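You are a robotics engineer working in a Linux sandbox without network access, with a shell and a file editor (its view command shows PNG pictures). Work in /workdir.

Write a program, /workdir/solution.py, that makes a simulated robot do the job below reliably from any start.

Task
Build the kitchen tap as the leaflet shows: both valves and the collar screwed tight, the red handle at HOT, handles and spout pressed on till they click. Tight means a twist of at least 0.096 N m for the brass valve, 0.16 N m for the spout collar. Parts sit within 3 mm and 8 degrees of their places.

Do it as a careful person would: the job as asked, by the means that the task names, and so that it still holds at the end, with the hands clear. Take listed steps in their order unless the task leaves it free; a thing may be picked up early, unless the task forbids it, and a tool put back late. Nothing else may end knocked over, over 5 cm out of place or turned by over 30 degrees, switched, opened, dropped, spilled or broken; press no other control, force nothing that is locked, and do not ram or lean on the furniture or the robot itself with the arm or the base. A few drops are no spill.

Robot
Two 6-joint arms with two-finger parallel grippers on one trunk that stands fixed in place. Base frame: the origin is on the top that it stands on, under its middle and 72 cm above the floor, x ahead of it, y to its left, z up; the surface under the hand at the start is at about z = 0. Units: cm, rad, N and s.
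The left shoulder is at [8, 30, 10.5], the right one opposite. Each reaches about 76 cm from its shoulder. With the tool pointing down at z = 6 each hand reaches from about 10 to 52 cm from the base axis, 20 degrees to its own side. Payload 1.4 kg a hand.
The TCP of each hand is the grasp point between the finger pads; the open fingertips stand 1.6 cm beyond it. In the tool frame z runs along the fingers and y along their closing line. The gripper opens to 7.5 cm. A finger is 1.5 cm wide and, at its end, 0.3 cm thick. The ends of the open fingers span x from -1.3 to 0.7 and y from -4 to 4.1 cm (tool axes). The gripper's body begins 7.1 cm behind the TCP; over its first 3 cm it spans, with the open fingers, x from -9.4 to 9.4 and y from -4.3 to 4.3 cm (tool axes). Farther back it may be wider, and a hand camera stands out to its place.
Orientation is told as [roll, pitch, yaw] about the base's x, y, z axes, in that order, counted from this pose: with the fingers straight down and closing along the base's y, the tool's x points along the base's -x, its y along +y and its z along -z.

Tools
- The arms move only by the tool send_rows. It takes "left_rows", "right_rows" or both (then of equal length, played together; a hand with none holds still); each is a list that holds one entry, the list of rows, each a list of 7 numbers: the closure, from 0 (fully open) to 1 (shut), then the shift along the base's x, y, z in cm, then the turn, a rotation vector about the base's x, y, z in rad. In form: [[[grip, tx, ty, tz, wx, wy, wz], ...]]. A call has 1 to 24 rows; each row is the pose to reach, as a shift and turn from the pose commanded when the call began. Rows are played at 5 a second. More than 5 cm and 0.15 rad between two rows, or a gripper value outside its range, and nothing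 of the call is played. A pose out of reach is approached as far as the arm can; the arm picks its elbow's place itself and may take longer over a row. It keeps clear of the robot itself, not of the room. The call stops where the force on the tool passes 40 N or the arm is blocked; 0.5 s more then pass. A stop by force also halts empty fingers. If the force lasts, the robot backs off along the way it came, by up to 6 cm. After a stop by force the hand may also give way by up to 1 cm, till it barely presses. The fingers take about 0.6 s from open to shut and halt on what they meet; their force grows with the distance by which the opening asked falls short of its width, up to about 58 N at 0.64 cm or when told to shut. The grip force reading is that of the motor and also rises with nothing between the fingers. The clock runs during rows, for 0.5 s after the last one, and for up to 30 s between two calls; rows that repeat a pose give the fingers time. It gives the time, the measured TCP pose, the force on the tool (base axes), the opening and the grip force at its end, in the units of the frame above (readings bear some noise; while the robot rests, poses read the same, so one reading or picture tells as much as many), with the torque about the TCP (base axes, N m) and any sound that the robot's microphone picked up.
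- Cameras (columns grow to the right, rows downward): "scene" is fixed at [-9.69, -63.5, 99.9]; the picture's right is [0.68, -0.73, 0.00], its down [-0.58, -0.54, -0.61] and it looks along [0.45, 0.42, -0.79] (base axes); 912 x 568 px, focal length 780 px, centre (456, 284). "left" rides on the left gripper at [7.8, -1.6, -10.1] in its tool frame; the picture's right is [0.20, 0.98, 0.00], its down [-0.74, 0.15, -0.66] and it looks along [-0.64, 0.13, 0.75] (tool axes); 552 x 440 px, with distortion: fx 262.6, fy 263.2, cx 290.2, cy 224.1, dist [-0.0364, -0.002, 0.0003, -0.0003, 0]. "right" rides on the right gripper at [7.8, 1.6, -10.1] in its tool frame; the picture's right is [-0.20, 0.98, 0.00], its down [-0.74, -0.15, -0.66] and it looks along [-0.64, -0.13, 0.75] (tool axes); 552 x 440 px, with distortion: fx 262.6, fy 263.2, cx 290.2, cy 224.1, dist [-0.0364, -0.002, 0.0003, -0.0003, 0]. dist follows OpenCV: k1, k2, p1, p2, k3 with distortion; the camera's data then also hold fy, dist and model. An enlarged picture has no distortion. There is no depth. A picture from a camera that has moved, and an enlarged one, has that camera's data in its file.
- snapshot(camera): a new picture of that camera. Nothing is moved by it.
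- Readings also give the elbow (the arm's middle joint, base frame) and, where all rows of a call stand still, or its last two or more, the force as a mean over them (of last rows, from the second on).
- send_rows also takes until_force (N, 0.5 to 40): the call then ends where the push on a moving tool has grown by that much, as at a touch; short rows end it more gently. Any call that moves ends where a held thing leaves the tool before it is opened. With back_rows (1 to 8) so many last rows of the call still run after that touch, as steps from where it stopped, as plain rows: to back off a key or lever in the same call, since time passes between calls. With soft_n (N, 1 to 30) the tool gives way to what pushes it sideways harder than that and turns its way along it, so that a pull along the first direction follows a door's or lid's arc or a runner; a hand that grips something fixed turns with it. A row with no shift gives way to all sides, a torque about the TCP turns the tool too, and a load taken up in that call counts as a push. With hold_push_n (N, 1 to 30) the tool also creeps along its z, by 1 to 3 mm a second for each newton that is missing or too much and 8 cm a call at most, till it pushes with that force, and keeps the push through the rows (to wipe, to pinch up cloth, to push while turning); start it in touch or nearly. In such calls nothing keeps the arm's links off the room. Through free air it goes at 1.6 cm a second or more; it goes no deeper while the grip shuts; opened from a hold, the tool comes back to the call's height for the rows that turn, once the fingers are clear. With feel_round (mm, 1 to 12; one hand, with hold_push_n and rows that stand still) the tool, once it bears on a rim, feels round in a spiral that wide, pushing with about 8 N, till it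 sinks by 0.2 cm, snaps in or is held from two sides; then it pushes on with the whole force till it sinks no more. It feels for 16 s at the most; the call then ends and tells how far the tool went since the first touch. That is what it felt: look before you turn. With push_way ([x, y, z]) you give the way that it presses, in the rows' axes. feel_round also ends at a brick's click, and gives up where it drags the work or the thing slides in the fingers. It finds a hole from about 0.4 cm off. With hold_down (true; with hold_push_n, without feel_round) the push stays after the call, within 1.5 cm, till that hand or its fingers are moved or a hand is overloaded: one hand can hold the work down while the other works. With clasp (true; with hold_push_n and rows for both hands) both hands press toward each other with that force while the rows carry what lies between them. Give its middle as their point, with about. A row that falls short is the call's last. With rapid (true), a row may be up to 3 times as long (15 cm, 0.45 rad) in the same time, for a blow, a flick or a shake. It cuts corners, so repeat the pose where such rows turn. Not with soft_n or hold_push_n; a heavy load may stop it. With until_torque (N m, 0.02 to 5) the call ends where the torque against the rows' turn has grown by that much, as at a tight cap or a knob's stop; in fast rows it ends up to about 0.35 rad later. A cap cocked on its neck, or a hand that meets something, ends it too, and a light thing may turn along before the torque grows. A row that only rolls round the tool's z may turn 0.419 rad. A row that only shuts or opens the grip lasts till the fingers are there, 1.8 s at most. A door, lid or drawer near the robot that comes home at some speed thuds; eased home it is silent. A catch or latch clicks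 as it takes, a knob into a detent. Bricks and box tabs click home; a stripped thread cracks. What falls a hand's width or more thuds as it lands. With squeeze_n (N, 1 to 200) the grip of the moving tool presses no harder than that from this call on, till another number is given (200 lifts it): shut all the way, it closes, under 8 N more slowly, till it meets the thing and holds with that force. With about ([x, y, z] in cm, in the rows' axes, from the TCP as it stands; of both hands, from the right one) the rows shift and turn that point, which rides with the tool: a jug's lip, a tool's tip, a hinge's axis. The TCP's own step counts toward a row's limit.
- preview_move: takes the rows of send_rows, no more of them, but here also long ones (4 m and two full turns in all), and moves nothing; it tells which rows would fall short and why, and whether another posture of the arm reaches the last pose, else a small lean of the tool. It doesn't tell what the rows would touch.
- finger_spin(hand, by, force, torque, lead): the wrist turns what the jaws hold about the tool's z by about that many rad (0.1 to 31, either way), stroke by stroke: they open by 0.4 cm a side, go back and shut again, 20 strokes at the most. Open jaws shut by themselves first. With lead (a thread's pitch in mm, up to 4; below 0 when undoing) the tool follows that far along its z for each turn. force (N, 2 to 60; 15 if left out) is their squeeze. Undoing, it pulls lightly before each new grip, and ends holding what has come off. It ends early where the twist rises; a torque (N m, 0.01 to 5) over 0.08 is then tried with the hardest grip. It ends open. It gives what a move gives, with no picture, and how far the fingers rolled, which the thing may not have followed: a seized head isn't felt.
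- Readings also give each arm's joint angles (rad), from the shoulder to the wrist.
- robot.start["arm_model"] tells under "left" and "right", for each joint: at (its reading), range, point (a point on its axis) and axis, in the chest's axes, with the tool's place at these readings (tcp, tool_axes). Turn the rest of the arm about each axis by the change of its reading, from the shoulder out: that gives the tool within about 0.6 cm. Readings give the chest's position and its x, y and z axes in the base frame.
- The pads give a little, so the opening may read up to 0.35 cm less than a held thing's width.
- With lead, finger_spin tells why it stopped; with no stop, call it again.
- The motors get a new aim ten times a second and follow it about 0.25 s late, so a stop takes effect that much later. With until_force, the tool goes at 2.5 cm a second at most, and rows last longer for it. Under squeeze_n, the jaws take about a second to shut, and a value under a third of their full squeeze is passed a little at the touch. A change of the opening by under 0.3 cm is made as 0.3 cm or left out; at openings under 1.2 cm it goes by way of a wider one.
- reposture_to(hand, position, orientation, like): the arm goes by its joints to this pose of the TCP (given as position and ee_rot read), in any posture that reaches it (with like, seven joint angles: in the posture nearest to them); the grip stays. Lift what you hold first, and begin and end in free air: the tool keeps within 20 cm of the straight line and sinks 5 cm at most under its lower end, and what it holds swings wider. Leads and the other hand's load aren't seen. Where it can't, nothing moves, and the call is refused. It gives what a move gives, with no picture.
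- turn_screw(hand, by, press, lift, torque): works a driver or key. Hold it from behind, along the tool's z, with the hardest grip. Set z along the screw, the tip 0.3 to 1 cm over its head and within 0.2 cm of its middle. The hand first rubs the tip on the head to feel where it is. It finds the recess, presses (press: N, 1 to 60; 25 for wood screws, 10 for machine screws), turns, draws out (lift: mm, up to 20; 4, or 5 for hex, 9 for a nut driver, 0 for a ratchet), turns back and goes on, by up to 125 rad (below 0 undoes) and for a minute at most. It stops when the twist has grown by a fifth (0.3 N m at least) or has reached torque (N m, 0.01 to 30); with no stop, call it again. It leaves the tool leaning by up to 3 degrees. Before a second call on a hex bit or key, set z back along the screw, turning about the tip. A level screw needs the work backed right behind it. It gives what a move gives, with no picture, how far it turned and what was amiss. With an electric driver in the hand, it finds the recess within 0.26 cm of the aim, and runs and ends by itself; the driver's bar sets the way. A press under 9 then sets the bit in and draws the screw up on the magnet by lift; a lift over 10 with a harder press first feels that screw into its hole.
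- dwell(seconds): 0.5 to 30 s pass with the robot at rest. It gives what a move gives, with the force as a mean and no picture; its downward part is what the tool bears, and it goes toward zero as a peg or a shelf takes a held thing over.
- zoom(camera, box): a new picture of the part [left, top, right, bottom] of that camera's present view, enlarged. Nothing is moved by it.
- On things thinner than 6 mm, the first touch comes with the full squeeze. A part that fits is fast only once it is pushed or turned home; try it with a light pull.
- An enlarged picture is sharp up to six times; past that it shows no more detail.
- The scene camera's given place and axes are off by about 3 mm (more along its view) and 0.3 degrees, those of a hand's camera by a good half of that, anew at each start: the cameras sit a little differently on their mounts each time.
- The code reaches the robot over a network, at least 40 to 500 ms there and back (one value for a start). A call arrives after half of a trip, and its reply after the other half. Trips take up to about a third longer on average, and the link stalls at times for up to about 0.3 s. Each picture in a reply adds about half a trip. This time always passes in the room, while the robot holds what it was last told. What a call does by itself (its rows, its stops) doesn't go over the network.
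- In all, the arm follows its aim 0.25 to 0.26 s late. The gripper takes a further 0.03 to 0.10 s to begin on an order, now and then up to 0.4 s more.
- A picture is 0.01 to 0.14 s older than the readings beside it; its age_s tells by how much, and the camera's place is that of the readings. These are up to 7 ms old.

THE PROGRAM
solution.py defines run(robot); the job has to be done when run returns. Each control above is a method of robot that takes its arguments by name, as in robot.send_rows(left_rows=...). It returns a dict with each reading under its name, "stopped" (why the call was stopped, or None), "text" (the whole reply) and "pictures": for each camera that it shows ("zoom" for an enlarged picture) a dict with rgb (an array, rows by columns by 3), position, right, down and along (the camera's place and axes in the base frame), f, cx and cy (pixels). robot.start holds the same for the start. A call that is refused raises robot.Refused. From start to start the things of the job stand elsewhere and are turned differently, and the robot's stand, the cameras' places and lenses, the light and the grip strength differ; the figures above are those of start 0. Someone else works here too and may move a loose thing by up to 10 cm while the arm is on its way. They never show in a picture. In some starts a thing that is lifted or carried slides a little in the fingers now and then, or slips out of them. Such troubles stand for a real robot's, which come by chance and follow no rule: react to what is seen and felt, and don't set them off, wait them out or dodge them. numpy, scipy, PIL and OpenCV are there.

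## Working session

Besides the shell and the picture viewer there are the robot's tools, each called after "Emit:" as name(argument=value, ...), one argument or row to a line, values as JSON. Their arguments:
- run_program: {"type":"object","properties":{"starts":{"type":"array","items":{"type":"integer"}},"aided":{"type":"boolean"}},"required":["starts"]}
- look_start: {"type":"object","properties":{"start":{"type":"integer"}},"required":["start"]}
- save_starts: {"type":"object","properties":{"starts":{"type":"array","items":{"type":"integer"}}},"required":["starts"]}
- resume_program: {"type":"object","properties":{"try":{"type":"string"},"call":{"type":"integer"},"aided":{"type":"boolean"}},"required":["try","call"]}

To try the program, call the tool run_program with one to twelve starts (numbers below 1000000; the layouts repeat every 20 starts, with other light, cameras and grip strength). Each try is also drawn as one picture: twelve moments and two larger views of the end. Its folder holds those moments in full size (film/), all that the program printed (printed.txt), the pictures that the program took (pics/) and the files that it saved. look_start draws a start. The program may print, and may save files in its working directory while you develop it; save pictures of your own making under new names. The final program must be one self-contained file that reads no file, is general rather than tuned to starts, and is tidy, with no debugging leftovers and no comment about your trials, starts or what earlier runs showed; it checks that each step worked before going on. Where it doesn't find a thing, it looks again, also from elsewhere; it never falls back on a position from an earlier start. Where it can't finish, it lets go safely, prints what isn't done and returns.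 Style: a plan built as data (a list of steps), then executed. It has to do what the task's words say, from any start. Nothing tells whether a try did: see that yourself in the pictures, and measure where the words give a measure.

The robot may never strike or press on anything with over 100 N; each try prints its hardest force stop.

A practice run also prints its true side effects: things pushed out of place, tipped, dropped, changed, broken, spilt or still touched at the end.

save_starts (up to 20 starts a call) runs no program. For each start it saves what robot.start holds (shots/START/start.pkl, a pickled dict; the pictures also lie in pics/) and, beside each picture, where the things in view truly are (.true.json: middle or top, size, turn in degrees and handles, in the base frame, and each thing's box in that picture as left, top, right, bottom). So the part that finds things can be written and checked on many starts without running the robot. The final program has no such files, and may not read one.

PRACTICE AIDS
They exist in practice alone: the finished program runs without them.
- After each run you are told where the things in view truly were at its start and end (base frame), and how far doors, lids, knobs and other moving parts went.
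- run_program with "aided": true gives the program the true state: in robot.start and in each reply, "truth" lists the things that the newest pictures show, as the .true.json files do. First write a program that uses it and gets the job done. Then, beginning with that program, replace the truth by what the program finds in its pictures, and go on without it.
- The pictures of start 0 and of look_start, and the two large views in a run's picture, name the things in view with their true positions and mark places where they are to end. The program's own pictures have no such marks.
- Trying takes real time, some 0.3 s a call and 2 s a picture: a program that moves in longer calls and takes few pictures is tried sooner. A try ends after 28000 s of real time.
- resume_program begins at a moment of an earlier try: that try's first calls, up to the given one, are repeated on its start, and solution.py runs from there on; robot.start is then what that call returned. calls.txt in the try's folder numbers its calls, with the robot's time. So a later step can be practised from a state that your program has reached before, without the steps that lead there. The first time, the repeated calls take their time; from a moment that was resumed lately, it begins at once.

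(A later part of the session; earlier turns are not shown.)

```bash
cd /workdir && cat src/50*.py; cat dev/hooks.py; cat dev/spout.py; cat dev/body_seq.py; cat body.py
```

```text
# ---------------------------------------------------------------- the job

@dataclass(frozen=True)
class Handling:
    """How a kind of part is held and where it goes. Heights on the tap are those of its foot."""
    width: float  # between the fingers
    height: float
    tips: float  # the fingertips reach down to this height on the part
    squeeze: float
    mouth: float  # here it meets the first thing on its way down
    let_go: float  # here it is let go
    home: float  # here it ends


HANDLING = {
    "valve": Handling(HEX_FLATS, 5.4, 2.65, 25, BOSS, 8.15, 7.4),
    "shroud": Handling(4.0, 1.8, 0.6, 20, 12.8, BOSS, BOSS),
    "red handle": Handling(4.1, 3.05, 1.0, 25, 12.8, 11.65, 11.45),
    "blue handle": Handling(4.1, 3.05, 1.0, 25, 12.8, 11.65, 11.45),
    "limiter": Handling(2.2, 1.2, 0.65, 15, NIPPLE, NIPPLE - 0.5, 7.2),
    "bush": Handling(2.3, 2.8, 1.7, 15, NIPPLE, NIPPLE - 0.4, 8.4),
    "collar": Handling(3.8, 2.2, 0.8, 25, NIPPLE + 0.4, 9.4, 9.4),
}


@dataclass(eq=False)
class Part:
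    kind: str
    pose: np.ndarray
    socket: str = None  # where it has been built in

    @property
    def shape(self):
        return SHAPES[self.kind]


def grasp_pose(kind, pose, yaw, tilt):
    """The hand's pose for holding a part that stands at this pose."""
    axes = tool_axes(yaw, tilt)
    tips = pose[:3, 3] + rot(yaw * UP) @ (0.5 * np.sin(tilt), 0, HANDLING[kind].tips + 0.7 * np.sin(tilt))
    return frame(axes, tips - TIP * axes[:, 2])


def grasp_yaws(kind, pose, bearing):
    """The headings from which a part can be gripped, round the arm's own bearing."""
    if kind == "valve":
        nearest = bearing + wrap(yaw_of(pose) + 30 * DEG - bearing, 60 * DEG)
        return nearest + np.array([-60, 0, 60]) * DEG
    return bearing + np.arange(-75, 76, 15) * DEG


def stood_up(shape, pose):
    return upright(*(carry(pose, shape.middle) - shape.middle), yaw_of(pose))


class Job:
    """What is known of the bench, and the skills that the plan is made of."""

    def __init__(self, robot):
        self.hands = [Hand(robot, "left"), Hand(robot, "right")]
        self.tap = None
        self.parts = []

    # -- what stands where

    def seat(self, socket, height, yaw=0.0):
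        return self.tap @ upright(0, SOCKETS[socket], height, yaw)

    def assembly(self, but=None):
        """The shape of the tap as far as it is built."""
        shape = TAP
        for part in self.parts:
            if part.socket and part is not but and part.kind != "limiter":
                shape = shape.joined(part.shape, inv(self.tap) @ part.pose)
        return shape

    def things(self, but=None):
        return [(TAP, self.tap)] + [(part.shape, part.pose) for part in self.parts if part is not but]

    def clearance(self, pose, width, but=None):
        points = carry(pose, gripper_points(width))
        feet = [(ARM_FOOT, upright(*hand.arm.base, 0)) for hand in self.hands]
        gaps = [shape.gap(carry(inv(at), points)) for shape, at in self.things(but) + feet]
        return min(*gaps, points[:, 2].min() - BOARD + 1.0)

    # -- seeing

    def anchor(self, hand, box=MEDIUM, part=None, turn=1.5 * DEG, shift=0.3):
        """Finds out where the hand truly is, from the tap body in its picture. Gives that view, or None."""
        view, other = hand.look(box), self.other(hand)
        view.strangers.append((other.pose, other.width))
        holder = next((h for h in self.hands if h.hold is not None), None)
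        others = [(p.shape, holder.pose @ holder.hold if p is part and holder else p.pose)
                  for p in self.parts if not p.socket or p is part]
        shape = self.assembly(but=part)
        if len(view.outline(shape, self.tap, others)[0]) < 80:
            return None
        pose, score = fit([view], shape, self.tap, turn, shift, hand.pose[:3, 3], others)
        if score < 0.4:
            return None
        hand.correct(self.tap @ inv(pose), [view])
        return view

    def other(self, hand):
        return self.hands[hand is self.hands[0]]

    def close_view(self, hand, point):
        return hand.look(hand.box_round(point, 5.0))

    def watch(self, watcher, point, part=None):
        """Brings a free hand's camera to look at a point from the side."""
        toward = unit(np.r_[watcher.arm.base - point[:2], 0]) @ rot(np.sign(watcher.arm.base[1]) * 20 * DEG * UP)
        axes = tool_axes(np.arctan2(-toward[1], -toward[0]), 34 * DEG)
        self.travel(watcher, frame(axes, point + 19 * toward + 12 * UP), width=OPEN)
        if not self.anchor(watcher, watcher.box_round(point, 15.0), part, 3 * DEG, 0.5):
            raise Trouble("the tap body is not seen from the side")

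    def cross_check(self, hand, part, view):
        """Measures how the part sits in the fingers with both cameras; one alone misjudges its distance."""
        watcher, guess = self.other(hand), hand.pose @ hand.hold
        side = self.anchor(watcher, watcher.box_round(guess[:3, 3] - UP, 7.5), part, 0.3 * DEG, 0.2)
        if side:
            pose, score = fit([side, view], part.shape, guess, 1.5 * DEG, 0.2, others=self.things(part))
            print("    cross", near(guess, part.kind), near(pose, part.kind), truth("tap body"))
            if score > 0.35:
                hand.hold = inv(hand.pose) @ pose

    def sight(self, hand, part, lean, shift):
        """The pose at which a standing part is seen, or None."""
        view = self.close_view(hand, carry(part.pose, part.shape.middle))
        turns = (0, 20, -20) if part.kind == "valve" else (0,)
        starts = [turned(part.pose, a * DEG * UP, part.pose[:3, 3]) for a in turns]
        spread = np.array([lean, lean, 20 * DEG if part.kind == "valve" else lean])
        pose, score = fit([view], part.shape, part.pose, spread, shift, others=self.things(part), starts=starts)
        return pose if score > 0.4 else None

    def locate(self, hand, part, lean=1.5 * DEG, shift=0.3):
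        """Finds a loose part anew. As it stands on the level, it also tells the hand's height and lean."""
        pose = self.sight(hand, part, lean, shift)
        if pose is None:
            raise Trouble(f"the {part.kind} is not where it was")
        stood = stood_up(part.shape, pose)
        stood[2, 3] = part.pose[2, 3]
        hand.correct(stood @ inv(pose))
        part.pose = stood

    def follow(self, hand, part, shift=0.25):
        """Finds how high a part stands in its socket and how it is turned."""
        pose = self.sight(hand, part, 1.0 * DEG, shift)
        if pose is None:
            raise Trouble(f"the {part.kind} is not seen in its socket")
        seen = stood_up(part.shape, pose)
        part.pose = self.seat(part.socket, seen[2, 3], yaw_of(inv(self.tap) @ seen))
        hand.correct(frame(place=part.pose[:3, 3] - seen[:3, 3]))

    def check_hold(self, hand, part):
        """Makes sure that the part is in the fingers, and measures how it sits there."""
        if hand.width < HANDLING[part.kind].width - 0.4:
            raise Trouble(f"the {part.kind} is not in the fingers")
        guess = hand.pose @ hand.hold
        pose, score = fit([hand.look(CLOSE)], part.shape, guess, 1.5 * DEG, 0.15, others=self.things(part))
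        if score > 0.35:
            hand.hold = inv(hand.pose) @ pose

    # -- planning and travelling

    def best_yaw(self, hand, part, poses, tilt, yaws, width):
        """The cheapest of these headings for holding the part at all these poses, and its cost."""
        bearing = hand.arm.bearing(poses[0][:3, 3])
        best = None, np.inf
        for yaw in sorted(yaws, key=lambda yaw: abs(yaw - bearing)):
            cost = abs(yaw - bearing) / (90 * DEG)
            if cost < best[1]:
                grasps = [grasp_pose(part.kind, pose, yaw, tilt) for pose in poses]
                cost += 40 * max(0, 0.1 - min(map(hand.margin, grasps)))
                cost += 3 * max(0, 1.5 - min(self.clearance(grasp, width, part) for grasp in grasps))
                best = min(best, (yaw, cost), key=lambda option: option[1])
        return best

    def plan_carry(self, part, socket):
        """The hand, its tilt and its headings at both ends for taking a part to a socket."""
        how = HANDLING[part.kind]
        source = [part.pose, raised(part.pose, how.height - how.tips + 1.5)]
        target = [self.seat(socket, how.let_go), self.seat(socket, how.mouth + 1.0)]
        options = []
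        for hand in self.hands:
            for tilt in np.arange(12, 50, 4) * DEG:
                yaws = grasp_yaws(part.kind, part.pose, hand.arm.bearing(part.pose[:3, 3]))
                pick, cost = self.best_yaw(hand, part, source, tilt, yaws, how.width + 2.2)
                yaws = grasp_yaws("any", None, hand.arm.bearing(target[0][:3, 3]))
                place, more = self.best_yaw(hand, part, target, tilt, yaws, how.width + 1.4)
                options.append((cost + more + tilt / (15 * DEG), hand, tilt, pick, place))
                if cost + more < 0.4:
                    break
        return min(options, key=lambda option: option[0])[1:]

    def travel(self, hand, goal, part=None, width=None):
        """Goes up, over everything and down to the goal."""
        start = hand.pose
        load = np.zeros((0, 3)) if part is None else carry(hand.hold, [(0, 0, 0)])
        way = [between(start, goal, share) for share in np.linspace(0, 1, 9)]
        lifts = []
        for pose in way:
            lift = 0.0
            while lift < 25 and (self.clearance(raised(pose, lift), max(hand.width, width or 0), part) < 2.0 or
                                 any(shape.gap(carry(inv(at) @ raised(pose, lift), load)) < 3.0
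                                     for shape, at in self.things(part) if len(load))):
                lift += 1.0
            lifts.append(pose[2, 3] + lift)
        top = max(lifts[1:-1])
        way = [hand.within_reach(raised(pose, max(0, top - pose[2, 3]))) for pose in way]
        hand.glide(*way, pace=3.0)
        hand.glide(goal, pace=1.5, width=width)

    def park(self, hand):
        side = np.sign(hand.arm.base[1])
        goal = frame(tool_axes(side * 25 * DEG, 20 * DEG), (*hand.arm.base + (20, side * 9), 20))
        if norm(hand.pose[:3, 3] - goal[:3, 3]) > 3:
            self.travel(hand, goal)

    def call_up(self, hand):
        """Makes room for this hand."""
        self.park(self.other(hand))

    # -- taking and putting

    def take(self, hand, part, yaw, tilt):
        how = HANDLING[part.kind]

        def grasp():
            heading = yaw if part.kind != "valve" else grasp_yaws(part.kind, part.pose, yaw)[1]
            return grasp_pose(part.kind, part.pose, heading, tilt)

        self.travel(hand, raised(grasp(), how.height - how.tips + 1.8), width=how.width + 2.2)
        self.locate(hand, part, 3 * DEG, 0.6)
        hand.settle(raised(grasp(), how.height - how.tips + 0.6), TIP * UP, 0.25, 0.6)
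        hand.nudge(raised(grasp(), 0.8), 0.3)
        for _ in range(2):
            self.locate(hand, part)
            hand.settle(grasp(), TIP * UP, 0.08, 0.1)
        hand.hold = inv(hand.pose) @ part.pose
        hand.grip(how.squeeze)
        self.check_hold(hand, part)
        hand.nudge(raised(hand.pose, 2.5))

    def line_up(self, hand, part, goal):
        """Brings the held part's foot to a pose over its socket."""
        for round_, height in enumerate((0.4, 0.0, 0.0)):
            view = self.anchor(hand, part=part, turn=(1 if round_ else 2.5) * DEG, shift=0.3 if round_ else 0.5)
            if not view:
                raise Trouble("the tap body is not seen")
            if round_ == 0:
                self.check_hold(hand, part)
            if round_ == 1 and part.kind in ("limiter", "bush", "collar"):
                self.watch(self.other(hand), goal[:3, 3], part)
                self.cross_check(hand, part, view)
            aim = frame(rot(swing((hand.pose @ hand.hold)[:3, 2], UP)) @ (hand.pose @ hand.hold)[:3, :3], goal[:3, 3])
            hand.settle(raised(aim, height) @ inv(hand.hold), hand.hold[:3, 3], 0.05 if round_ else 0.2, 0.4)

    def lower(self, hand, goal):
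        """Lets the held part down to the goal. Gives how far above it the part came to a stop."""
        free = hand.lag[2]
        for _ in range(30):
            miss = goal[:3, 3] - (hand.pose @ hand.hold)[:3, 3]
            if miss[2] > -0.08 or hand.lag[2] < free - 1.1:
                break
            hand.nudge(shifted(hand.pose, (*np.clip(0.7 * miss[:2], -0.1, 0.1), max(miss[2] - 0.08, -0.4))), 0.12)
            st(hand, f"lower {(hand.pose @ hand.hold)[:3, 3] - goal[:3, 3]}")
        return -miss[2]

    def put(self, kind, socket):
        how = HANDLING[kind]
        loose = [part for part in self.parts if part.kind == kind and not part.socket]
        part = min(loose, key=lambda part: norm(part.pose[:3, 3] - self.seat(socket, 0)[:3, 3]))
        hand, tilt, pick, place = self.plan_carry(part, socket)
        print("plan", kind, socket, hand.side, np.array([tilt, pick, place]) / DEG)
        self.call_up(hand)
        self.take(hand, part, pick, tilt)
        st(hand, f"took {near(hand.pose @ hand.hold, kind)}")
        above = self.seat(socket, how.mouth + 0.6)
        self.travel(hand, grasp_pose(kind, raised(above, 1.3), place, tilt), part)
        self.line_up(hand, part, above)
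        st(hand, f"lined {near(hand.pose @ hand.hold, kind)}")
        short = self.lower(hand, self.seat(socket, how.let_go))
        hand.relax()
        hand.spread(hand.width + 1.4)
        part.pose, part.socket, hand.hold = stood_up(part.shape, hand.pose @ hand.hold), socket, None
        if kind not in ("limiter", "bush"):
            self.follow(hand, part)
        self.close_view(self.other(hand), part.pose[:3, 3])
        st(hand, f"put short {short:.2f} {near(part.pose, kind)}")
        if kind in ("limiter", "bush", "shroud"):
            part.pose = self.seat(socket, how.home)
        hand.nudge(raised(hand.pose, how.height - how.tips + 1.5), pace=1.0)

    # -- screwing

    def built(self, kind, socket):
        return next(part for part in self.parts if (part.kind, part.socket) == (kind, socket))

    def nearest_hand(self, point):
        return min(self.hands, key=lambda hand: norm(point[:2] - hand.arm.base))

    def screw(self, kind, socket, pitch, torque):
        how, part = HANDLING[kind], self.built(kind, socket)
        hand, tilt, width = self.nearest_hand(part.pose[:3, 3]), 15 * DEG, how.width + 1.7
        bearing = hand.arm.bearing(part.pose[:3, 3])
        self.call_up(hand)
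        self.travel(hand, raised(grasp_pose(kind, part.pose, bearing, tilt), how.height - how.tips + 1.0), width=width)
        self.anchor(hand, part=part, turn=2 * DEG)
        self.follow(hand, part)
        hand.settle(raised(grasp_pose(kind, part.pose, bearing, tilt), 0.5), TIP * UP, 0.2, 0.3)
        turned_by = 0.0
        for stroke in range(18):
            if stroke % 3 == 0:
                self.follow(hand, part)
                print("   ", near(part.pose, kind))
            first = grasp_yaws("valve", part.pose, bearing + 50 * DEG)[1] if kind == "valve" else bearing + 55 * DEG
            back = np.linspace(yaw_of(hand.pose), first, 17)[1:]
            hand.play([hand.aim_for(grasp_pose(kind, part.pose, yaw, tilt)) for yaw in back])
            hand.settle(grasp_pose(kind, part.pose, first, tilt), TIP * UP, 0.15, 0.15)
            hand.grip(how.squeeze)
            axis = carry(hand.aim @ inv(hand.pose), part.pose[:3, 3])
            before = hand.pose
            rows = [raised(turned(hand.aim, -a * UP, axis), -pitch * a / (2 * np.pi)) for a in np.arange(1, 17) * 7.5 * DEG]
            stop = hand.send(rows, until_torque=0.15)
            angle = wrap(yaw_of(before) - yaw_of(hand.pose))
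            turned_by += angle
            part.pose = raised(turned(part.pose, -angle * UP, part.pose[:3, 3]), -pitch * angle / (2 * np.pi))
            print(f"stroke {stroke} {turned_by / DEG:.0f}", near(part.pose, kind), hand.lag, hand.torque[2], hand.width)
            if stop:
                break
            hand.spread(width)
        hand.grip(200)
        for _ in range(20):
            hand.play([turned(hand.aim, -1.2 * DEG * UP, axis)])
            print("tighten", near(part.pose, kind), hand.lag[3] / DEG, hand.torque[2])
            if -hand.lag[3] * 10 > torque:
                break
        hand.spread(width)
        self.follow(hand, part)
        st(hand, f"tight {near(part.pose, kind)}")
        part.pose = self.seat(socket, how.home, yaw_of(inv(self.tap) @ part.pose))
        hand.nudge(raised(hand.pose, how.height - how.tips + 1.5), pace=1.0)

    # -- pressing

    def press(self, kind, socket):
        how, part = HANDLING[kind], self.built(kind, socket)
        hand = self.nearest_hand(part.pose[:3, 3])
        bearing = hand.arm.bearing(part.pose[:3, 3])
        corner = np.array([0.4, 0, TIP])
        top = carry(part.pose, how.height * UP)
        axes = hand.within_reach(frame(tool_axes(bearing, 12 * DEG), top + (TIP + 2) * UP))[:3, :3]
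        self.call_up(hand)
        self.travel(hand, frame(axes, top + 2 * UP - axes @ corner), width=0)
        self.anchor(hand, part=part, turn=2 * DEG)
        self.follow(hand, part)
        top = carry(part.pose, how.height * UP)
        hand.settle(frame(axes, top + 0.6 * UP - axes @ corner), corner, 0.1, 0.3)
        for _ in range(25):
            hand.play([raised(hand.aim, -0.35)], 0.12)
            st(hand, f"press {carry(hand.pose, corner) - top} {near(part.pose, kind)}")
            if "snap" in hand.reply["text"] or hand.force[2] > 33:
                break
        hand.relax()
        hand.nudge(raised(hand.pose, 2.0))
        self.anchor(hand, part=part)
        self.follow(hand, part)
        st(hand, f"pressed {near(part.pose, kind)}")


# ================= development hooks (not part of the final program)
import pickle, time
np.set_printoptions(precision=2, suppress=True, linewidth=200)
DBG = dict(fits=[], calls=0, log=[], robot=None, last=None, verbose=False)
def shape_name(s):
    return 'tap' if s.middle == TAP.middle else next((k for k, v in SHAPES.items() if v is s), 'other')
class Spy:
    def __init__(s, robot): s._r = robot; s.start = robot.start; s.Refused = robot.Refused
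    def __getattr__(s, name):
        f = getattr(s._r, name)
        def call(**kw):
            r = f(**kw); DBG['calls'] += 1; DBG['last'] = r
            for p in r.get('pictures', {}).values(): p['call'] = DBG['calls']
            DBG['log'].append((DBG['calls'], name, kw, {k: v for k, v in r.items() if k not in ('pictures',)}))
            if name != 'zoom':
                extra = [l for l in r['text'].split('\n') if not l.startswith(('time_s', 'left_', 'right_', 'chest', 'left joints', 'right joints'))]
                if extra or r.get('stopped'): print(f"   [{DBG['calls']}] {name}:", r.get('stopped'), extra)
            return r
        return call
_vinit = View.__init__
def _vi(self, picture, *a, **k):
    _vinit(self, picture, *a, **k); self.call = picture.get('call')
View.__init__ = _vi
_fit = fit
def fit(views, shape, guess, turn_spread, shift_spread, pivot=None, others=(), starts=None):
    pose, score = _fit(views, shape, guess, turn_spread, shift_spread, pivot, others, starts)
    DBG['fits'].append(dict(views=[dict(call=v.call, f=v.focal, c=v.centre, camera=v.camera, tool=v.tool, width=v.width) for v in views],
        shape=shape_name(shape), guess=guess, turn=turn_spread, shift=shift_spread, pivot=pivot, others=[(shape_name(s), p) for s, p in others], starts=starts, pose=pose, score=score))
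    if DBG['verbose']:
        m = shape.middle
        print(f"   fit#{len(DBG['fits'])-1} [{views[0].call}] {shape_name(shape)} {score:.2f} d={carry(pose,m)-carry(guess,m)} rot={rotvec(pose@inv(guess))/DEG}")
    return pose, score
def plain(o, memo):
    if isinstance(o, Spy): return ('#robot',)
    if isinstance(o, Shape): return ('#shape', shape_name(o))
    if isinstance(o, View): return None
    if isinstance(o, dict): return {k: plain(v, memo) for k, v in o.items() if k not in ('pictures', 'truth')}
    if isinstance(o, (list, tuple)): return type(o)(plain(v, memo) for v in o)
    if type(o).__name__ in globals() and hasattr(o, '__dict__') and not callable(o):
        if id(o) in memo: return ('#ref', id(o))
        memo[id(o)] = 1
        return ('#obj', type(o).__name__, id(o), plain(o.__dict__, memo))
    return o
def unplain(o, robot, memo):
    if isinstance(o, tuple) and o and isinstance(o[0], str) and o[0].startswith('#'):
        if o[0] == '#robot': return robot
        if o[0] == '#shape': return TAP if o[1] == 'tap' else SHAPES[o[1]]
        if o[0] == '#ref': return memo[o[1]]
        x = object.__new__(globals()[o[1]]); memo[o[2]] = x; x.__dict__.update(unplain(o[3], robot, memo)); return x
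    if isinstance(o, dict): return {k: unplain(v, robot, memo) for k, v in o.items()}
    if isinstance(o, (list, tuple)): return type(o)(unplain(v, robot, memo) for v in o)
    return o
def checkpoint(name, state):
    DBG.setdefault('marks', {})[name] = (DBG['calls'], pickle.dumps(plain(state, {}))); print(f"== mark {name} at call {DBG['calls']}")
def restored(robot):
    import base64
    if not RESUME: return None
    DBG['calls'] = RESUME[1]; DBG['last'] = robot.start
    return unplain(pickle.loads(base64.b64decode(RESUME[2])), robot, {})
def st(h, tag=''):
    print(f"[{DBG['calls']}] {tag} tcp {h.pose[:3,3]} yaw {yaw_of(h.pose)/DEG:.1f} lag {h.aim[:3,3]-h.read[:3,3]} {rotvec(h.aim[:3,:3]@h.read[:3,:3].T)/DEG} F {h.force} T {h.torque} w {h.width}")
def dump():
    pickle.dump(dict(fits=DBG['fits'], log=DBG['log'], marks=DBG.get('marks', {})), open('dbg.pkl', 'wb'))
def truth(name):
    return [(t['centre'], t.get('yaw'), t.get('tilt')) for t in DBG['last'].get('truth', {}).get('things', []) if name in t['name']] if isinstance(DBG['last'].get('truth'), dict) else [(t['centre'], t.get('yaw'), t.get('tilt')) for t in DBG['last'].get('truth', []) if name in t['name']]
def near(pose, kind):
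    h = dict(spout=0).get(kind, None)
    c = carry(pose, [0, 0, HANDLING[kind].height / 2]) if kind != 'spout' else carry(pose, [-6.45, 0, 10.75])
    key = {'valve': 'brass', 'red handle': 'red tap', 'blue handle': 'blue tap', 'spout': 'swan'}.get(kind, kind)
    ts = truth(key) or DBG.get('lasttruth', {}).get(key, [])
    if not ts: return f"est {c} lean {lean_of(pose)/DEG:.1f}"
    t = min(ts, key=lambda t: norm(t[0] - c))
    return f"est {c} lean {lean_of(pose)/DEG:.1f} true {t}"
HANDLING['spout']=Handling(2.0,21.5,6.5,200,11.6,9.6,8.6)
def spout_grasp(height,heading,tilt):
    axes=tool_axes(heading,tilt); return frame(axes,height*UP-(TIP-.9)*axes[:,2])
def levelled(part,pose):
    up=part.pose[2,:3]; mid=carry(pose,part.shape.middle)
    level=turned(pose,swing(pose[:3,:3]@up,UP),mid)
    return raised(level,carry(part.pose,part.shape.middle)[2]-mid[2])
def see_spout(job,hand,part,lean,shift):
    view=hand.look(WIDE)
    pose,score=fit([view],part.shape,part.pose,lean,shift,others=job.things(part))
    level=levelled(part,pose); hand.correct(level@inv(pose)); part.pose=level
    hand.look(hand.box_round(carry(part.pose,3*UP),5))
def sp(pose):
    return f"est foot {pose[:3,3]} mid {carry(pose,[-6.45,0,10.75])} z {pose[:3,2]} yaw {yaw_of(pose)/DEG:.1f} true {truth('swan')}"
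def pick_spout(job):
    hand=job.hands[1]; part=next(p for p in job.parts if p.kind=='spout')
    G=spout_grasp(6.7,-80*DEG,76*DEG)
    job.call_up(hand)
    job.travel(hand,raised(part.pose@G,4),width=4.2)
    job.anchor(hand,WIDE,turn=3*DEG,shift=.6)
    see_spout(job,hand,part,3*DEG,.5); st(hand,sp(part.pose))
    hand.settle(raised(part.pose@G,1.8),TIP*UP,.25,.6)
    see_spout(job,hand,part,1.5*DEG,.3); st(hand,sp(part.pose))
    hand.settle(raised(part.pose@G,.3),TIP*UP,.1,.2)
    see_spout(job,hand,part,1.5*DEG,.3); st(hand,sp(part.pose))
    hand.settle(part.pose@G,TIP*UP,.1,.2)
    hand.hold=inv(hand.pose)@part.pose; hand.grip(200); st(hand,'grip '+sp(hand.pose@hand.hold))
    hand.nudge(raised(hand.pose,3))
    pose,score=fit([hand.look(WIDE)],part.shape,hand.pose@hand.hold,2*DEG,.2,hand.pose[:3,3],others=job.things(part))
    hand.hold=inv(hand.pose)@pose; st(hand,'lifted '+sp(pose))
    goal=job.seat('middle',13.6,90*DEG)@inv(hand.hold)
    hand.glide(hand.within_reach(raised(hand.pose,4)),hand.within_reach(raised(between(hand.pose,goal,.4),7)),raised(goal,4),pace=2)
    hand.glide(goal,pace=1); st(hand,'over '+sp(hand.pose@hand.hold))
    checkpoint('15',job)
def line_spout(job):
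    hand,watcher=job.hands[1],job.hands[0]; part=next(p for p in job.parts if p.kind=='spout')
    job.watch(watcher,carry(job.tap,13*UP),part)
    for height in (12.8,12.2,12.2):
        side=job.anchor(watcher,watcher.box_round(carry(job.tap,17*UP),20),part,.5*DEG,.2)
        own=job.anchor(hand,WIDE,part,2*DEG,.5)
        if own is None: own=hand.look(WIDE); print('no own anchor')
        pose,score=fit([side,own],part.shape,hand.pose@hand.hold,2*DEG,.3,others=job.things(part))
        hand.hold=inv(hand.pose)@pose; st(hand,sp(pose))
        watcher.look(watcher.box_round(carry(job.tap,13*UP),6))
        hand.settle(job.seat('middle',height,90*DEG)@inv(hand.hold),hand.hold[:3,3],.06,.3)
    checkpoint('16',job)
def stub_survey(job):
    job.tap=upright(36.5,-4,0)
    for k,x,y in [('valve',35.5,13),('valve',42.8,13),('red handle',42.5,19.7),('blue handle',38.3,25.7),('shroud',24,-26.8),('shroud',27.5,-33.2),('limiter',25,-13),('bush',25,-5.5),('collar',25,2)]:
        job.parts.append(Part(k,upright(x,y,1.2)))
    job.parts.append(Part('spout',frame(np.array([[0,0,1],[1,0,0],[0,1,0.]]),(22.45,-20.5,3.4))))
    for h in job.hands: print(h.find_fingers(),h.mount_error)
STEPS=[('put','valve','COLD'),('screw','valve','COLD',.18,.4),('put','valve','HOT'),('screw','valve','HOT',.18,.4),
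 ('put','shroud','HOT'),('put','shroud','COLD'),('put','red handle','HOT'),('press','red handle','HOT'),('put','blue handle','COLD'),('press','blue handle','COLD'),
 ('put','limiter','middle'),('put','bush','middle'),('put','collar','middle'),('screw','collar','middle',.15,.4)]
def run(robot):
    robot=Spy(robot); DBG['verbose']=True
    try:
        job=restored(robot); first=int(RESUME[0]) if job else 0
        if not job: job=Job(robot); stub_survey(job)
        if job and RESUME[1]==539:
            for p in job.parts:
                if p.socket: p.pose=job.seat(p.socket,HANDLING[p.kind].home,yaw_of(p.pose))
        for i,s in list(enumerate(STEPS))[first:]:
            checkpoint(str(i),job); getattr(job,s[0])(*s[1:])
        checkpoint(str(len(STEPS)),job)
    finally: dump()
def run(robot):
    robot=Spy(robot); V=[]
    try:
        job=Job(robot)
        def keep(h,tag,box):
            v=h.look(box); V.append(dict(side=h.side,tag=tag,call=v.call,f=v.focal,c=v.centre,camera=v.camera,tool=v.tool,width=v.width))
        def lookout(h,r,a,z=22):
            b=-np.sign(h.arm.base[1])*a*DEG
            return h.within_reach(frame(tool_axes(b,16*DEG),(*h.arm.base+r*np.array([np.cos(b),np.sin(b)]),z)))
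        for h in job.hands:
            print(h.find_fingers(),h.mount_error)
            h.glide(h.within_reach(shifted(h.pose,(-6,0,9))),lookout(h,22,35))
        for h in job.hands:
            keep(h,'a',WIDE)
            for x in (0,138,276):
                for y in (0,130): keep(h,'tile',(x,y,x+276,y+220))
        for h in job.hands:
            h.glide(lookout(h,22,0)); keep(h,'b',WIDE)
        for h in job.hands:
            h.glide(lookout(h,22,65)); keep(h,'c',WIDE)
            h.glide(lookout(h,38,35,23)); keep(h,'d',WIDE)
            h.glide(lookout(h,22,0))
    finally: pickle.dump(V,open('views.pkl','wb')); dump()
```

```bash
cd /workdir && cat dev/sv.py tmp/t17.py tmp/t22.py tmp/t14.py dev/show.py dev/pr.sh; ls runs; cat shots/0/*.true.json 2>/dev/null | head -c 3000; ls shots/0 shots/0/*
```

```text
from show import *
def views(st):
    d,D=loadrun(f'021_start{st}'); V=pickle.load(open(d+'/views.pkl','rb')); out=[]
    for v in V:
        w=viewof(d,D,v); w.tag,w.side=v['tag'],v['side']; out.append(w)
    return out
STARTS=(0,3,8,11,14,17)
def anchored(st):
    C=pickle.load(open('/workdir/tmp/corr.pkl','rb')); V=views(st)
    for v in V: v.correct(C[st,v.side,'a' if v.tag=='tile' else v.tag])
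    return V
T=upright(36.5,-4,0)
TRUE=[(k,upright(x,y,1.2)) for k,x,y in [('valve',35.5,13),('valve',42.8,13),('red handle',42.5,19.7),('blue handle',38.3,25.7),('shroud',24,-26.8),('shroud',27.5,-33.2),('limiter',25,-13),('bush',25,-5.5),('collar',25,2)]]+[('spout',frame(np.array([[0,0,1],[1,0,0],[0,1,0.]]),(22.45,-20.5,3.4)))]
import sys,time; sys.path.insert(0,'dev')
from sv import *
_fit=fit; L=[]
def fit2(*a,**k):
    r=_fit(*a,**k); L.append(round(r[1],2)); return r
import show; show.fit=fit2
R={}
for st in STARTS:
    for v in views(st):
        if v.tag in 'ac':
            L.clear(); t=time.time(); p=spot_tap(v)
            print(st,v.side,v.tag,sorted(L)[::-1][:4],len(L),None if p is None else (p[:3,3],rotvec(p)/DEG,carry(inv(p),v.tool[:3,3])+(36.5,-4,0)-v.tool[:3,3]),f'{time.time()-t:.1f}s')
            R[st,v.side,v.tag]=p
pickle.dump(R,open('tmp/taps.pkl','wb'))
import sys,time; sys.path.insert(0,'dev')
from sv import *
COL={'valve':'brass','red handle':'red','blue handle':'blue','limiter':'orange','spout':'brass'}
for k in sys.argv[1:]:
    sh=SHAPES[k]; rests=[upright(0,0,1.2,a*DEG) for a in ((0,20,40) if k=='valve' else (0,))]
    if k=='spout':
        sh=SPOUT_FOOT; rests=[turned(shifted(frame(np.array([[0,0,1],[1,0,0],[0,1,0.]])),3.4*UP),a*DEG*UP,0*UP) for a in range(0,360,15)]
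    tr=[];fa=[];miss=[];t=time.time();n=0;sides=[]
    for st in STARTS:
        V=anchored(st)
        for v in V:
            if v.tag!='tile' and not(k=='shroud' and v.tag=='b') or v.tag=='tile' and v.centre[1]<400: continue
            got=set();n+=1
            for p in spot(v,sh,rests,COL.get(k),[(TAP,T)]):
                c=carry(p,sh.middle); d,i=min((norm((c-carry(q,(SPOUT_FOOT if kk=='spout' else SHAPES[kk]).middle))[:2]),i) for i,(kk,q) in enumerate(TRUE))
                ok=TRUE[i][0]==k and d<1.2 and (k!='spout' or p[0,2]>.95); m=round(contrast(v,sh,p,[(TAP,T)]),2)
                if ok: tr.append(m); got.add(i)
                else: fa.append((m,TRUE[i][0] if d<2.5 else str(c[:2].round())))
                if ok and k=='spout':
                    w=[w for w in V if w.side==v.side and w.tag=='a'][0]
                    sides.append([round(contrast(w,SPOUT_GLINTS,turned(p@upright(0,0,0,f),swing((p@upright(0,0,0,f))[:3,1]*(1 if f==0 else -1),UP),c),[(TAP,T)]),2) for f in (0,np.pi)])
            for i,(kk,q) in enumerate(TRUE):
                c=carry(q,sh.middle)
                if kk==k and i not in got and norm(c-v.eye)<50 and v.shows(carry(q,sh.rims()),[(TAP,T)]).all(): miss.append((st,v.side[0],v.tag[0],round(norm(c-v.eye))))
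    print(k,f'{(time.time()-t)/n:.2f}s',len(tr),sorted(tr)[:4],np.median(tr),'false',len(fa),sorted(fa)[::-1][:6],'miss',miss,sides)
import sys; sys.path.insert(0,'dev'); sys.path.insert(0,'tmp')
from show import *
from t11 import arms,A,T,ARC,grasp
def dense(w,side):
    P=[]
    for z in np.linspace(TIP,-5.3,25):
        th=np.interp(z,(-5.3,-3.5,-1,TIP),(2.5,1.5,.65,.3));b=np.interp(z,(-5.3,-3.3,-.5,TIP),(-9.2,-5,-2.4,-.6))
        P+=[(x,s*(w/2+y),z) for x in np.linspace(b,.8,20) for y in (0,th) for s in(1,-1)]
    P+=[(x,y,z) for x in np.linspace(-9.4,1.6,19) for y in np.linspace(-4.3,4.3,13) for z in(-5.3,-7,-9)]
    P+=[(-4+3.5*np.cos(a),3.5*np.sin(a),z) for a in np.linspace(0,6.28,20) for z in np.arange(-9,-22,-1)]
    P+=[(8.2+x,side*1.6+y,-11+z) for x in (-1.7,1.7) for y in (-1.7,1.7) for z in(-1.7,1.7)]
    return np.array(P)
for name,side,hs in (('left',-1,(-55,-50,-45,-40,-35,-30)),('right',1,(50,45,40,35,30))):
 for g in (5,6.5,8):
  for tilt in (68,76,84):
    print(name,g,tilt,end=': ')
    for h in hs:
        G=grasp(g,h*DEG,tilt*DEG);Q=T@upright(0,0,8.6)@G
        P=dense(3.6,side)
        print(f'h{h} m{arms[name].margin(Q):.2f} c{A.gap(carry(inv(T)@Q,P)):.1f} a{norm(carry(G,P)[:,None]-ARC[None],axis=2).min()-1:.1f}',end=' | ')
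    print()
for name in arms:
  for tilt in (68,76,84):
    print(name,tilt,[(h,round(arms[name].margin(T@upright(0,0,9.2)@grasp(6.5,h*DEG,tilt*DEG)),2)) for h in (-30,-20,-10,0,10,20,30)])
import sys,glob,pickle,json,os
sys.path.insert(0,'/workdir/dev')
from mont import mont
for f in sorted(glob.glob('/workdir/src/*.py')): exec(open(f).read())
np.set_printoptions(precision=2,suppress=True,linewidth=200)
def rundir(k): return sorted(glob.glob(f'/workdir/runs/{k}*'))[-1] if k!='last' else sorted(glob.glob('/workdir/runs/*/dbg.pkl'))[-1][:-8]
def shp(n): return TAP if n=='tap' else SHAPES.get(n)
def loadrun(k):
    d=rundir(k);return d,pickle.load(open(d+'/dbg.pkl','rb'))
def offset(d,D):
    if 'off' not in D:
        z=[c for c,n,_,_ in D['log'] if n=='zoom'];fs=sorted(glob.glob(d+'/pics/*_zoom.png'),key=lambda s:int(os.path.basename(s).split('_')[0]))
        D['off']=dict(zip(z,fs[-len(z):]))
    return D['off']
def rgbof(d,D,c): return cv2.cvtColor(cv2.imread(offset(d,D)[c]),cv2.COLOR_BGR2RGB)
def viewof(d,D,v):
    w=View(dict(rgb=rgbof(d,D,v['call']),f=v['f'],cx=v['c'][0]+.5,cy=v['c'][1]+.5),v['camera'],v['tool'],v['width']);w.call=v['call'];return w
def overlay(v,items,k=1.0,im=None):
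    im=cv2.resize(v.rgb,None,fx=k,fy=k,interpolation=cv2.INTER_CUBIC) if im is None else im
    for (s,p,o),col in zip(items,[(0,255,0),(255,0,255),(0,255,255),(255,255,0)]*9):
        for u in v.outline(s,p,o)[1]: cv2.circle(im,tuple(np.round(((u+.5)*k-.5)*16).astype(int)),9,col,-1,cv2.LINE_AA,4)
    return im
def pic(d,D,c,k=1.0,ov=True):
    im=cv2.resize(rgbof(d,D,c),None,fx=k,fy=k,interpolation=cv2.INTER_CUBIC);n=0
    for f in D['fits']:
        for v in f['views']:
            if v['call']==c and shp(f['shape']) and ov:
                w=viewof(d,D,v)
                for u in w.outline(shp(f['shape']),f['pose'],[(shp(a),b) for a,b in f['others']])[1]: cv2.circle(im,tuple(np.round(((u+.5)*k-.5)*16).astype(int)),9,(0,255,0) if f['shape']=='tap' else (255,0,255),-1,cv2.LINE_AA,4)
    return im
if __name__=='__main__':
    d,D=loadrun(sys.argv[1]);a=[x for x in sys.argv[2:] if x[0].isdigit()];o=dict(x.split('=') for x in sys.argv[2:] if '=' in x)
    cs=[int(x) for x in a] or sorted(offset(d,D))
    mont([pic(d,D,c,float(o.get('k',1)),o.get('ov','1')=='1') for c in cs],int(o.get('cols',3)),'/workdir/tmp/a.png',labels=cs)
#!/bin/bash
# pr.sh run [grep -v pattern]
cat /workdir/runs/$1*/printed.txt | grep -v "${2:-zzzz}" | sed 's/ lag \(\[[^]]*\]\) \[[^]]*\]/ lag \1/; s/  */ /g; s/\[ /[/g; s/ \]/]/g' | cut -c1-${3:-200}
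002_start1
003_start5
004_start18
004_start19
004_start2
004_start7
005_start5
006_start7
007_start5
008_start5
009_start5
010_start5
011_start5
012_start5
013_start5
014_start5
015_start5
016_start5
017_start5
018_start5
019_start5
020_start5
021_start0
021_start11
021_start14
021_start17
021_start3
021_start8
shots/0/start.pkl

shots/0:
pics
start.pkl

shots/0/pics:
000_left.json
000_left.png
000_left.true.json
000_right.json
000_right.png
000_right.true.json
000_scene.json
000_scene.png
000_scene.true.json
```

```bash
cd /workdir && cat runs/020_start5/printed.txt | cut -c1-260 | tail -60; ls runs/020_start5 runs/021_start0
```

```text
   fit#0 [841] tap 0.59 d=[ 0.02 -0.02 -0.01] rot=[-0.01 -0.03 -0.09]
   fit#1 [841] spout 0.75 d=[-0.1  -0.09 -0.01] rot=[ 0.   -0.05  0.  ]
[841] start read [36.53 -4.01 12.1 ] est foot [36.43 -4.1  12.09] mid [ 36.42 -10.54  22.85] z [-0.  0.  1.] yaw 90.1 true [([36.4, -10.5, 23.0], 0.0, 1)] tcp [35.73 -4.14 18.87] yaw 10.0 lag [0.44 0.1  0.93] [ 1.28 -1.52 -0.54] F [-0.9  0.  -1.2] T [ 0.1   0.
[842] lower [0.07 0.1  3.19] tcp [35.76 -4.05 18.56] yaw 10.2 lag [0.38 0.01 0.84] [ 1.17 -1.44 -0.7 ] F [-0.7  0.7  0.7] T [0.08 0.04 0.01] w 1.88
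[843] lower [0.08 0.03 2.86] tcp [35.77 -4.12 18.23] yaw 10.1 lag [0.32 0.01 0.77] [ 1.19 -1.43 -0.59] F [ 0.5  0.9 -0.6] T [ 0.07  0.06 -0.03] w 1.88
[844] lower [ 0.06 -0.03  2.5 ] tcp [35.73 -4.19 17.86] yaw 10.1 lag [0.3  0.06 0.74] [ 1.05 -1.29 -0.58] F [-0.2  0.7 -0.9] T [0.05 0.07 0.01] w 1.88
[845] lower [0.06 0.06 2.24] tcp [35.72 -4.13 17.6 ] yaw 10.2 lag [0.27 0.02 0.6 ] [ 0.82 -1.19 -0.67] F [-0.4  0.1 -1.4] T [ 0.01  0.04 -0.03] w 1.88
[846] lower [0.08 0.06 2.02] tcp [35.72 -4.15 17.38] yaw 10.1 lag [0.23 0.   0.42] [ 0.66 -1.   -0.6 ] F [0.3 0.  0.5] T [0.05 0.04 0.  ] w 1.88
[847] lower [0.06 0.05 1.55] tcp [35.7  -4.17 16.91] yaw 10.1 lag [ 0.19 -0.02  0.49] [ 0.58 -1.02 -0.59] F [-0.3  1.2  0.5] T [0.06 0.04 0.  ] w 1.88
[848] lower [0.09 0.07 1.24] tcp [35.71 -4.17 16.6 ] yaw 10.2 lag [ 0.13 -0.05  0.4 ] [ 0.41 -0.89 -0.69] F [ 0.4  1.2 -0.3] T [ 0.09  0.07 -0.03] w 1.88
[849] lower [0.05 0.1  1.  ] tcp [35.65 -4.17 16.35] yaw 10.2 lag [ 0.13 -0.1   0.25] [ 0.18 -0.72 -0.68] F [ 0.  -0.3 -1. ] T [0.06 0.   0.03] w 1.88
[850] lower [0.08 0.12 0.7 ] tcp [35.66 -4.18 16.05] yaw 10.2 lag [ 0.09 -0.16  0.15] [-0.11 -0.49 -0.65] F [1.8 1.  0.1] T [ 0.02 -0.02  0.03] w 1.88
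[851] lower [0.08 0.15 0.59] tcp [35.62 -4.19 15.93] yaw 10.3 lag [ 0.07 -0.23 -0.13] [-0.44 -0.16 -0.74] F [0.1 1.2 2. ] T [0.01 0.11 0.04] w 1.88
[852] lower [0.11 0.16 0.58] tcp [35.61 -4.21 15.91] yaw 10.2 lag [ 0.02 -0.31 -0.51] [-0.7   0.19 -0.67] F [0.7 0.4 2. ] T [0.01 0.1  0.02] w 1.88
   fit#2 [853] tap 0.61 d=[0.02 0.02 0.03] rot=[-0.1  -0.05  0.06]
   fit#3 [853] spout 0.66 d=[-0.06 -0.12  0.06] rot=[0.06 0.02 0.  ]
[853] lowered read [36.61 -3.84  9.18] est foot [36.56 -3.95  9.24] mid [ 36.25 -10.77  19.76] z [-0.03 -0.03  1.  ] yaw 90.2 true [([36.2, -10.8, 19.8], 0.0, 3)] tcp [35.61 -4.21 15.91] yaw 10.2 lag [ 0.02 -0.31 -0.51] [-0.7   0.19 -0.67] F [0.7 0.4 2. ] T [0
== mark 17 at call 853
   fit#4 [855] tap 0.59 d=[-0.01  0.01  0.01] rot=[0.01 0.06 0.05]
   fit#5 [855] spout 0.69 d=[-0.11 -0.13  0.1 ] rot=[-0.15  0.34  0.01]
[855] push 4 read [36.64 -3.81  9.13] est foot [36.5  -3.96  9.23] mid [ 36.21 -10.75  19.77] z [-0.03 -0.03  1.  ] yaw 90.3 true [([36.2, -10.8, 19.8], 0.0, 3)] tcp [35.6  -4.19 15.86] yaw 10.3 lag [-0.37 -0.3  -1.74] [-2.58  2.26  0.56] F [-0.2 -0.1  3.7] T 
   fit#6 [857] tap 0.59 d=[-0.    0.01  0.  ] rot=[0.01 0.02 0.06]
   fit#7 [857] spout 0.69 d=[-0.09 -0.2   0.1 ] rot=[-0.05  0.57  0.02]
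[857] push 8 read [36.74 -3.75  8.94] est foot [36.6  -3.95  9.04] mid [ 36.3  -10.75  19.57] z [-0.03 -0.03  1.  ] yaw 90.5 true [([36.2, -10.8, 19.6], -1.0, 3)] tcp [35.66 -4.13 15.66] yaw 10.5 lag [-0.87 -0.7  -3.35] [-4.99  4.4   1.11] F [-0.2 -0.5  5.1] T
   fit#8 [859] tap 0.59 d=[ 0. -0.  0.] rot=[-0.04 -0.07 -0.04]
   fit#9 [859] spout 0.65 d=[-0.09 -0.22  0.1 ] rot=[-0.31  1.62  0.04]
[859] push 12 read [36.91 -3.72  8.49] est foot [36.67 -3.97  8.59] mid [ 36.48 -10.74  19.14] z [-0.03 -0.03  1.  ] yaw 90.9 true [([36.2, -10.8, 19.2], -2.0, 2)] tcp [35.74 -4.11 15.2 ] yaw 10.9 lag [-1.37 -1.12 -4.81] [-7.62  6.65  1.43] F [-1.2 -1.8  8.7] 
   [860] send_rows: None ['heard: snap']
   fit#10 [861] tap 0.58 d=[ 0.01 -0.   -0.01] rot=[ 0.03 -0.01  0.02]
   fit#11 [861] spout 0.39 d=[-0.01 -0.11  0.17] rot=[-0.56  1.47  0.42]
[861] push 16 read [37.27 -3.63  8.41] est foot [37.12 -3.79  8.57] mid [ 36.66 -10.61  19.07] z [-0.06 -0.04  1.  ] yaw 91.5 true [([36.3, -10.7, 19.2], -2.0, 2)] tcp [35.9  -4.09 15.07] yaw 11.1 lag [-1.99 -1.71 -6.79] [-10.64   9.7    1.93] F [-1.7 -0.2 12.
   fit#12 [863] tap 0.58 d=[0.   0.01 0.01] rot=[ 0.01 -0.03  0.04]
   fit#13 [863] spout 0.37 d=[ 0.   -0.03  0.05] rot=[-0.46  1.61  0.11]
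[863] relaxed read [37.28 -3.56  8.52] est foot [37.14 -3.63  8.56] mid [ 36.67 -10.52  19.02] z [-0.06 -0.04  1.  ] yaw 91.1 true [([36.3, -10.7, 19.2], -2.0, 2)] tcp [35.92 -4.05 15.18] yaw 11.1 lag [-0.02 -0.04 -0.11] [-0.28 -0.07  0.08] F [0.6 2.2 0.5] T [
== mark 18 at call 863
   fit#14 [865] tap 0.57 d=[-0.  0. -0.] rot=[ 0.02 -0.07 -0.04]
   fit#15 [865] spout 0.38 d=[0.06 0.01 0.06] rot=[-0.58  1.7   0.02]
[865] turn 0 read [37.23 -3.55  8.53] est foot [37.14 -3.59  8.58] mid [ 36.51 -10.29  19.15] z [-0.06 -0.02  1.  ] yaw 89.8 true [([36.3, -10.6, 19.3], -2.0, 1)] tcp [35.85 -3.92 15.2 ] yaw 9.8 lag [ 0.05 -0.14 -0.13] [ 0.55  0.02 -1.66] F [ 1.1 -3.5  0.4] T 
   fit#16 [867] tap 0.57 d=[ 0.01 -0.    0.01] rot=[-0.06 -0.01  0.02]
   fit#17 [867] spout 0.40 d=[0.19 0.06 0.08] rot=[ 0.47 -0.85  0.03]
[867] turn 1 read [37.29 -3.6   8.59] est foot [37.55 -3.5   8.67] mid [ 36.12 -10.24  19.15] z [-0.11 -0.03  0.99] yaw 87.3 true [([36.3, -10.4, 19.4], -2.0, 0)] tcp [35.87 -3.84 15.25] yaw 7.3 lag [ 0.03 -0.19 -0.18] [ 1.26  0.31 -2.25] F [ 2.6 -1.4  1. ] T 
   fit#18 [869] tap 0.58 d=[ 0.01 -0.02 -0.01] rot=[-0.03 -0.05 -0.06]
   fit#19 [869] spout 0.39 d=[0.23 0.09 0.05] rot=[ 0.71 -1.03  0.06]
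[869] turn 2 read [37.22 -3.64  8.64] est foot [37.54 -3.49  8.69] mid [ 35.8  -10.17  19.15] z [-0.11 -0.03  0.99] yaw 84.4 true [([36.3, -10.4, 19.4], -2.0, 0)] tcp [35.83 -3.79 15.31] yaw 4.4 lag [ 0.07 -0.21 -0.24] [ 1.47  0.06 -2.29] F [-0.9 -3.9  0.3] T 
   fit#20 [871] tap 0.58 d=[-0.01  0.   -0.  ] rot=[0.01 0.09 0.04]
   fit#21 [871] spout 0.41 d=[0.21 0.12 0.05] rot=[-0.33  0.6  -0.01]
[871] turn 3 read [37.27 -3.67  8.69] est foot [37.43 -3.58  8.74] mid [ 35.61 -10.02  19.34] z [-0.08 -0.01  1.  ] yaw 81.3 true [([36.3, -10.4, 19.4], -2.0, 0)] tcp [35.86 -3.77 15.36] yaw 1.3 lag [ 0.04 -0.2  -0.29] [ 1.4   0.2  -2.19] F [ 0.7 -2.4  0.9] T 
   fit#22 [873] tap 0.59 d=[ 0.01  0.   -0.01] rot=[ 0.04 -0.06 -0.02]
   fit#23 [873] spout 0.40 d=[-0.01  0.07 -0.05] rot=[-0.7   1.67 -0.04]
[873] turn 4 read [37.31 -3.78  8.75] est foot [37.15 -3.77  8.69] mid [ 35.19 -10.01  19.38] z [-0.06  0.01  1.  ] yaw 78.0 true [([36.3, -10.4, 19.4], -2.0, 0)] tcp [35.91 -3.79 15.42] yaw -2.0 lag [-0.   -0.15 -0.35] [ 1.53  0.08 -1.88] F [ 0.9 -2.9  1.3] T
runs/020_start5:
calls.txt
dbg.pkl
film
film.png
pics
printed.txt
solution.py

runs/021_start0:
calls.txt
dbg.pkl
film
film.png
pics
printed.txt
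solution.py
views.pkl
```

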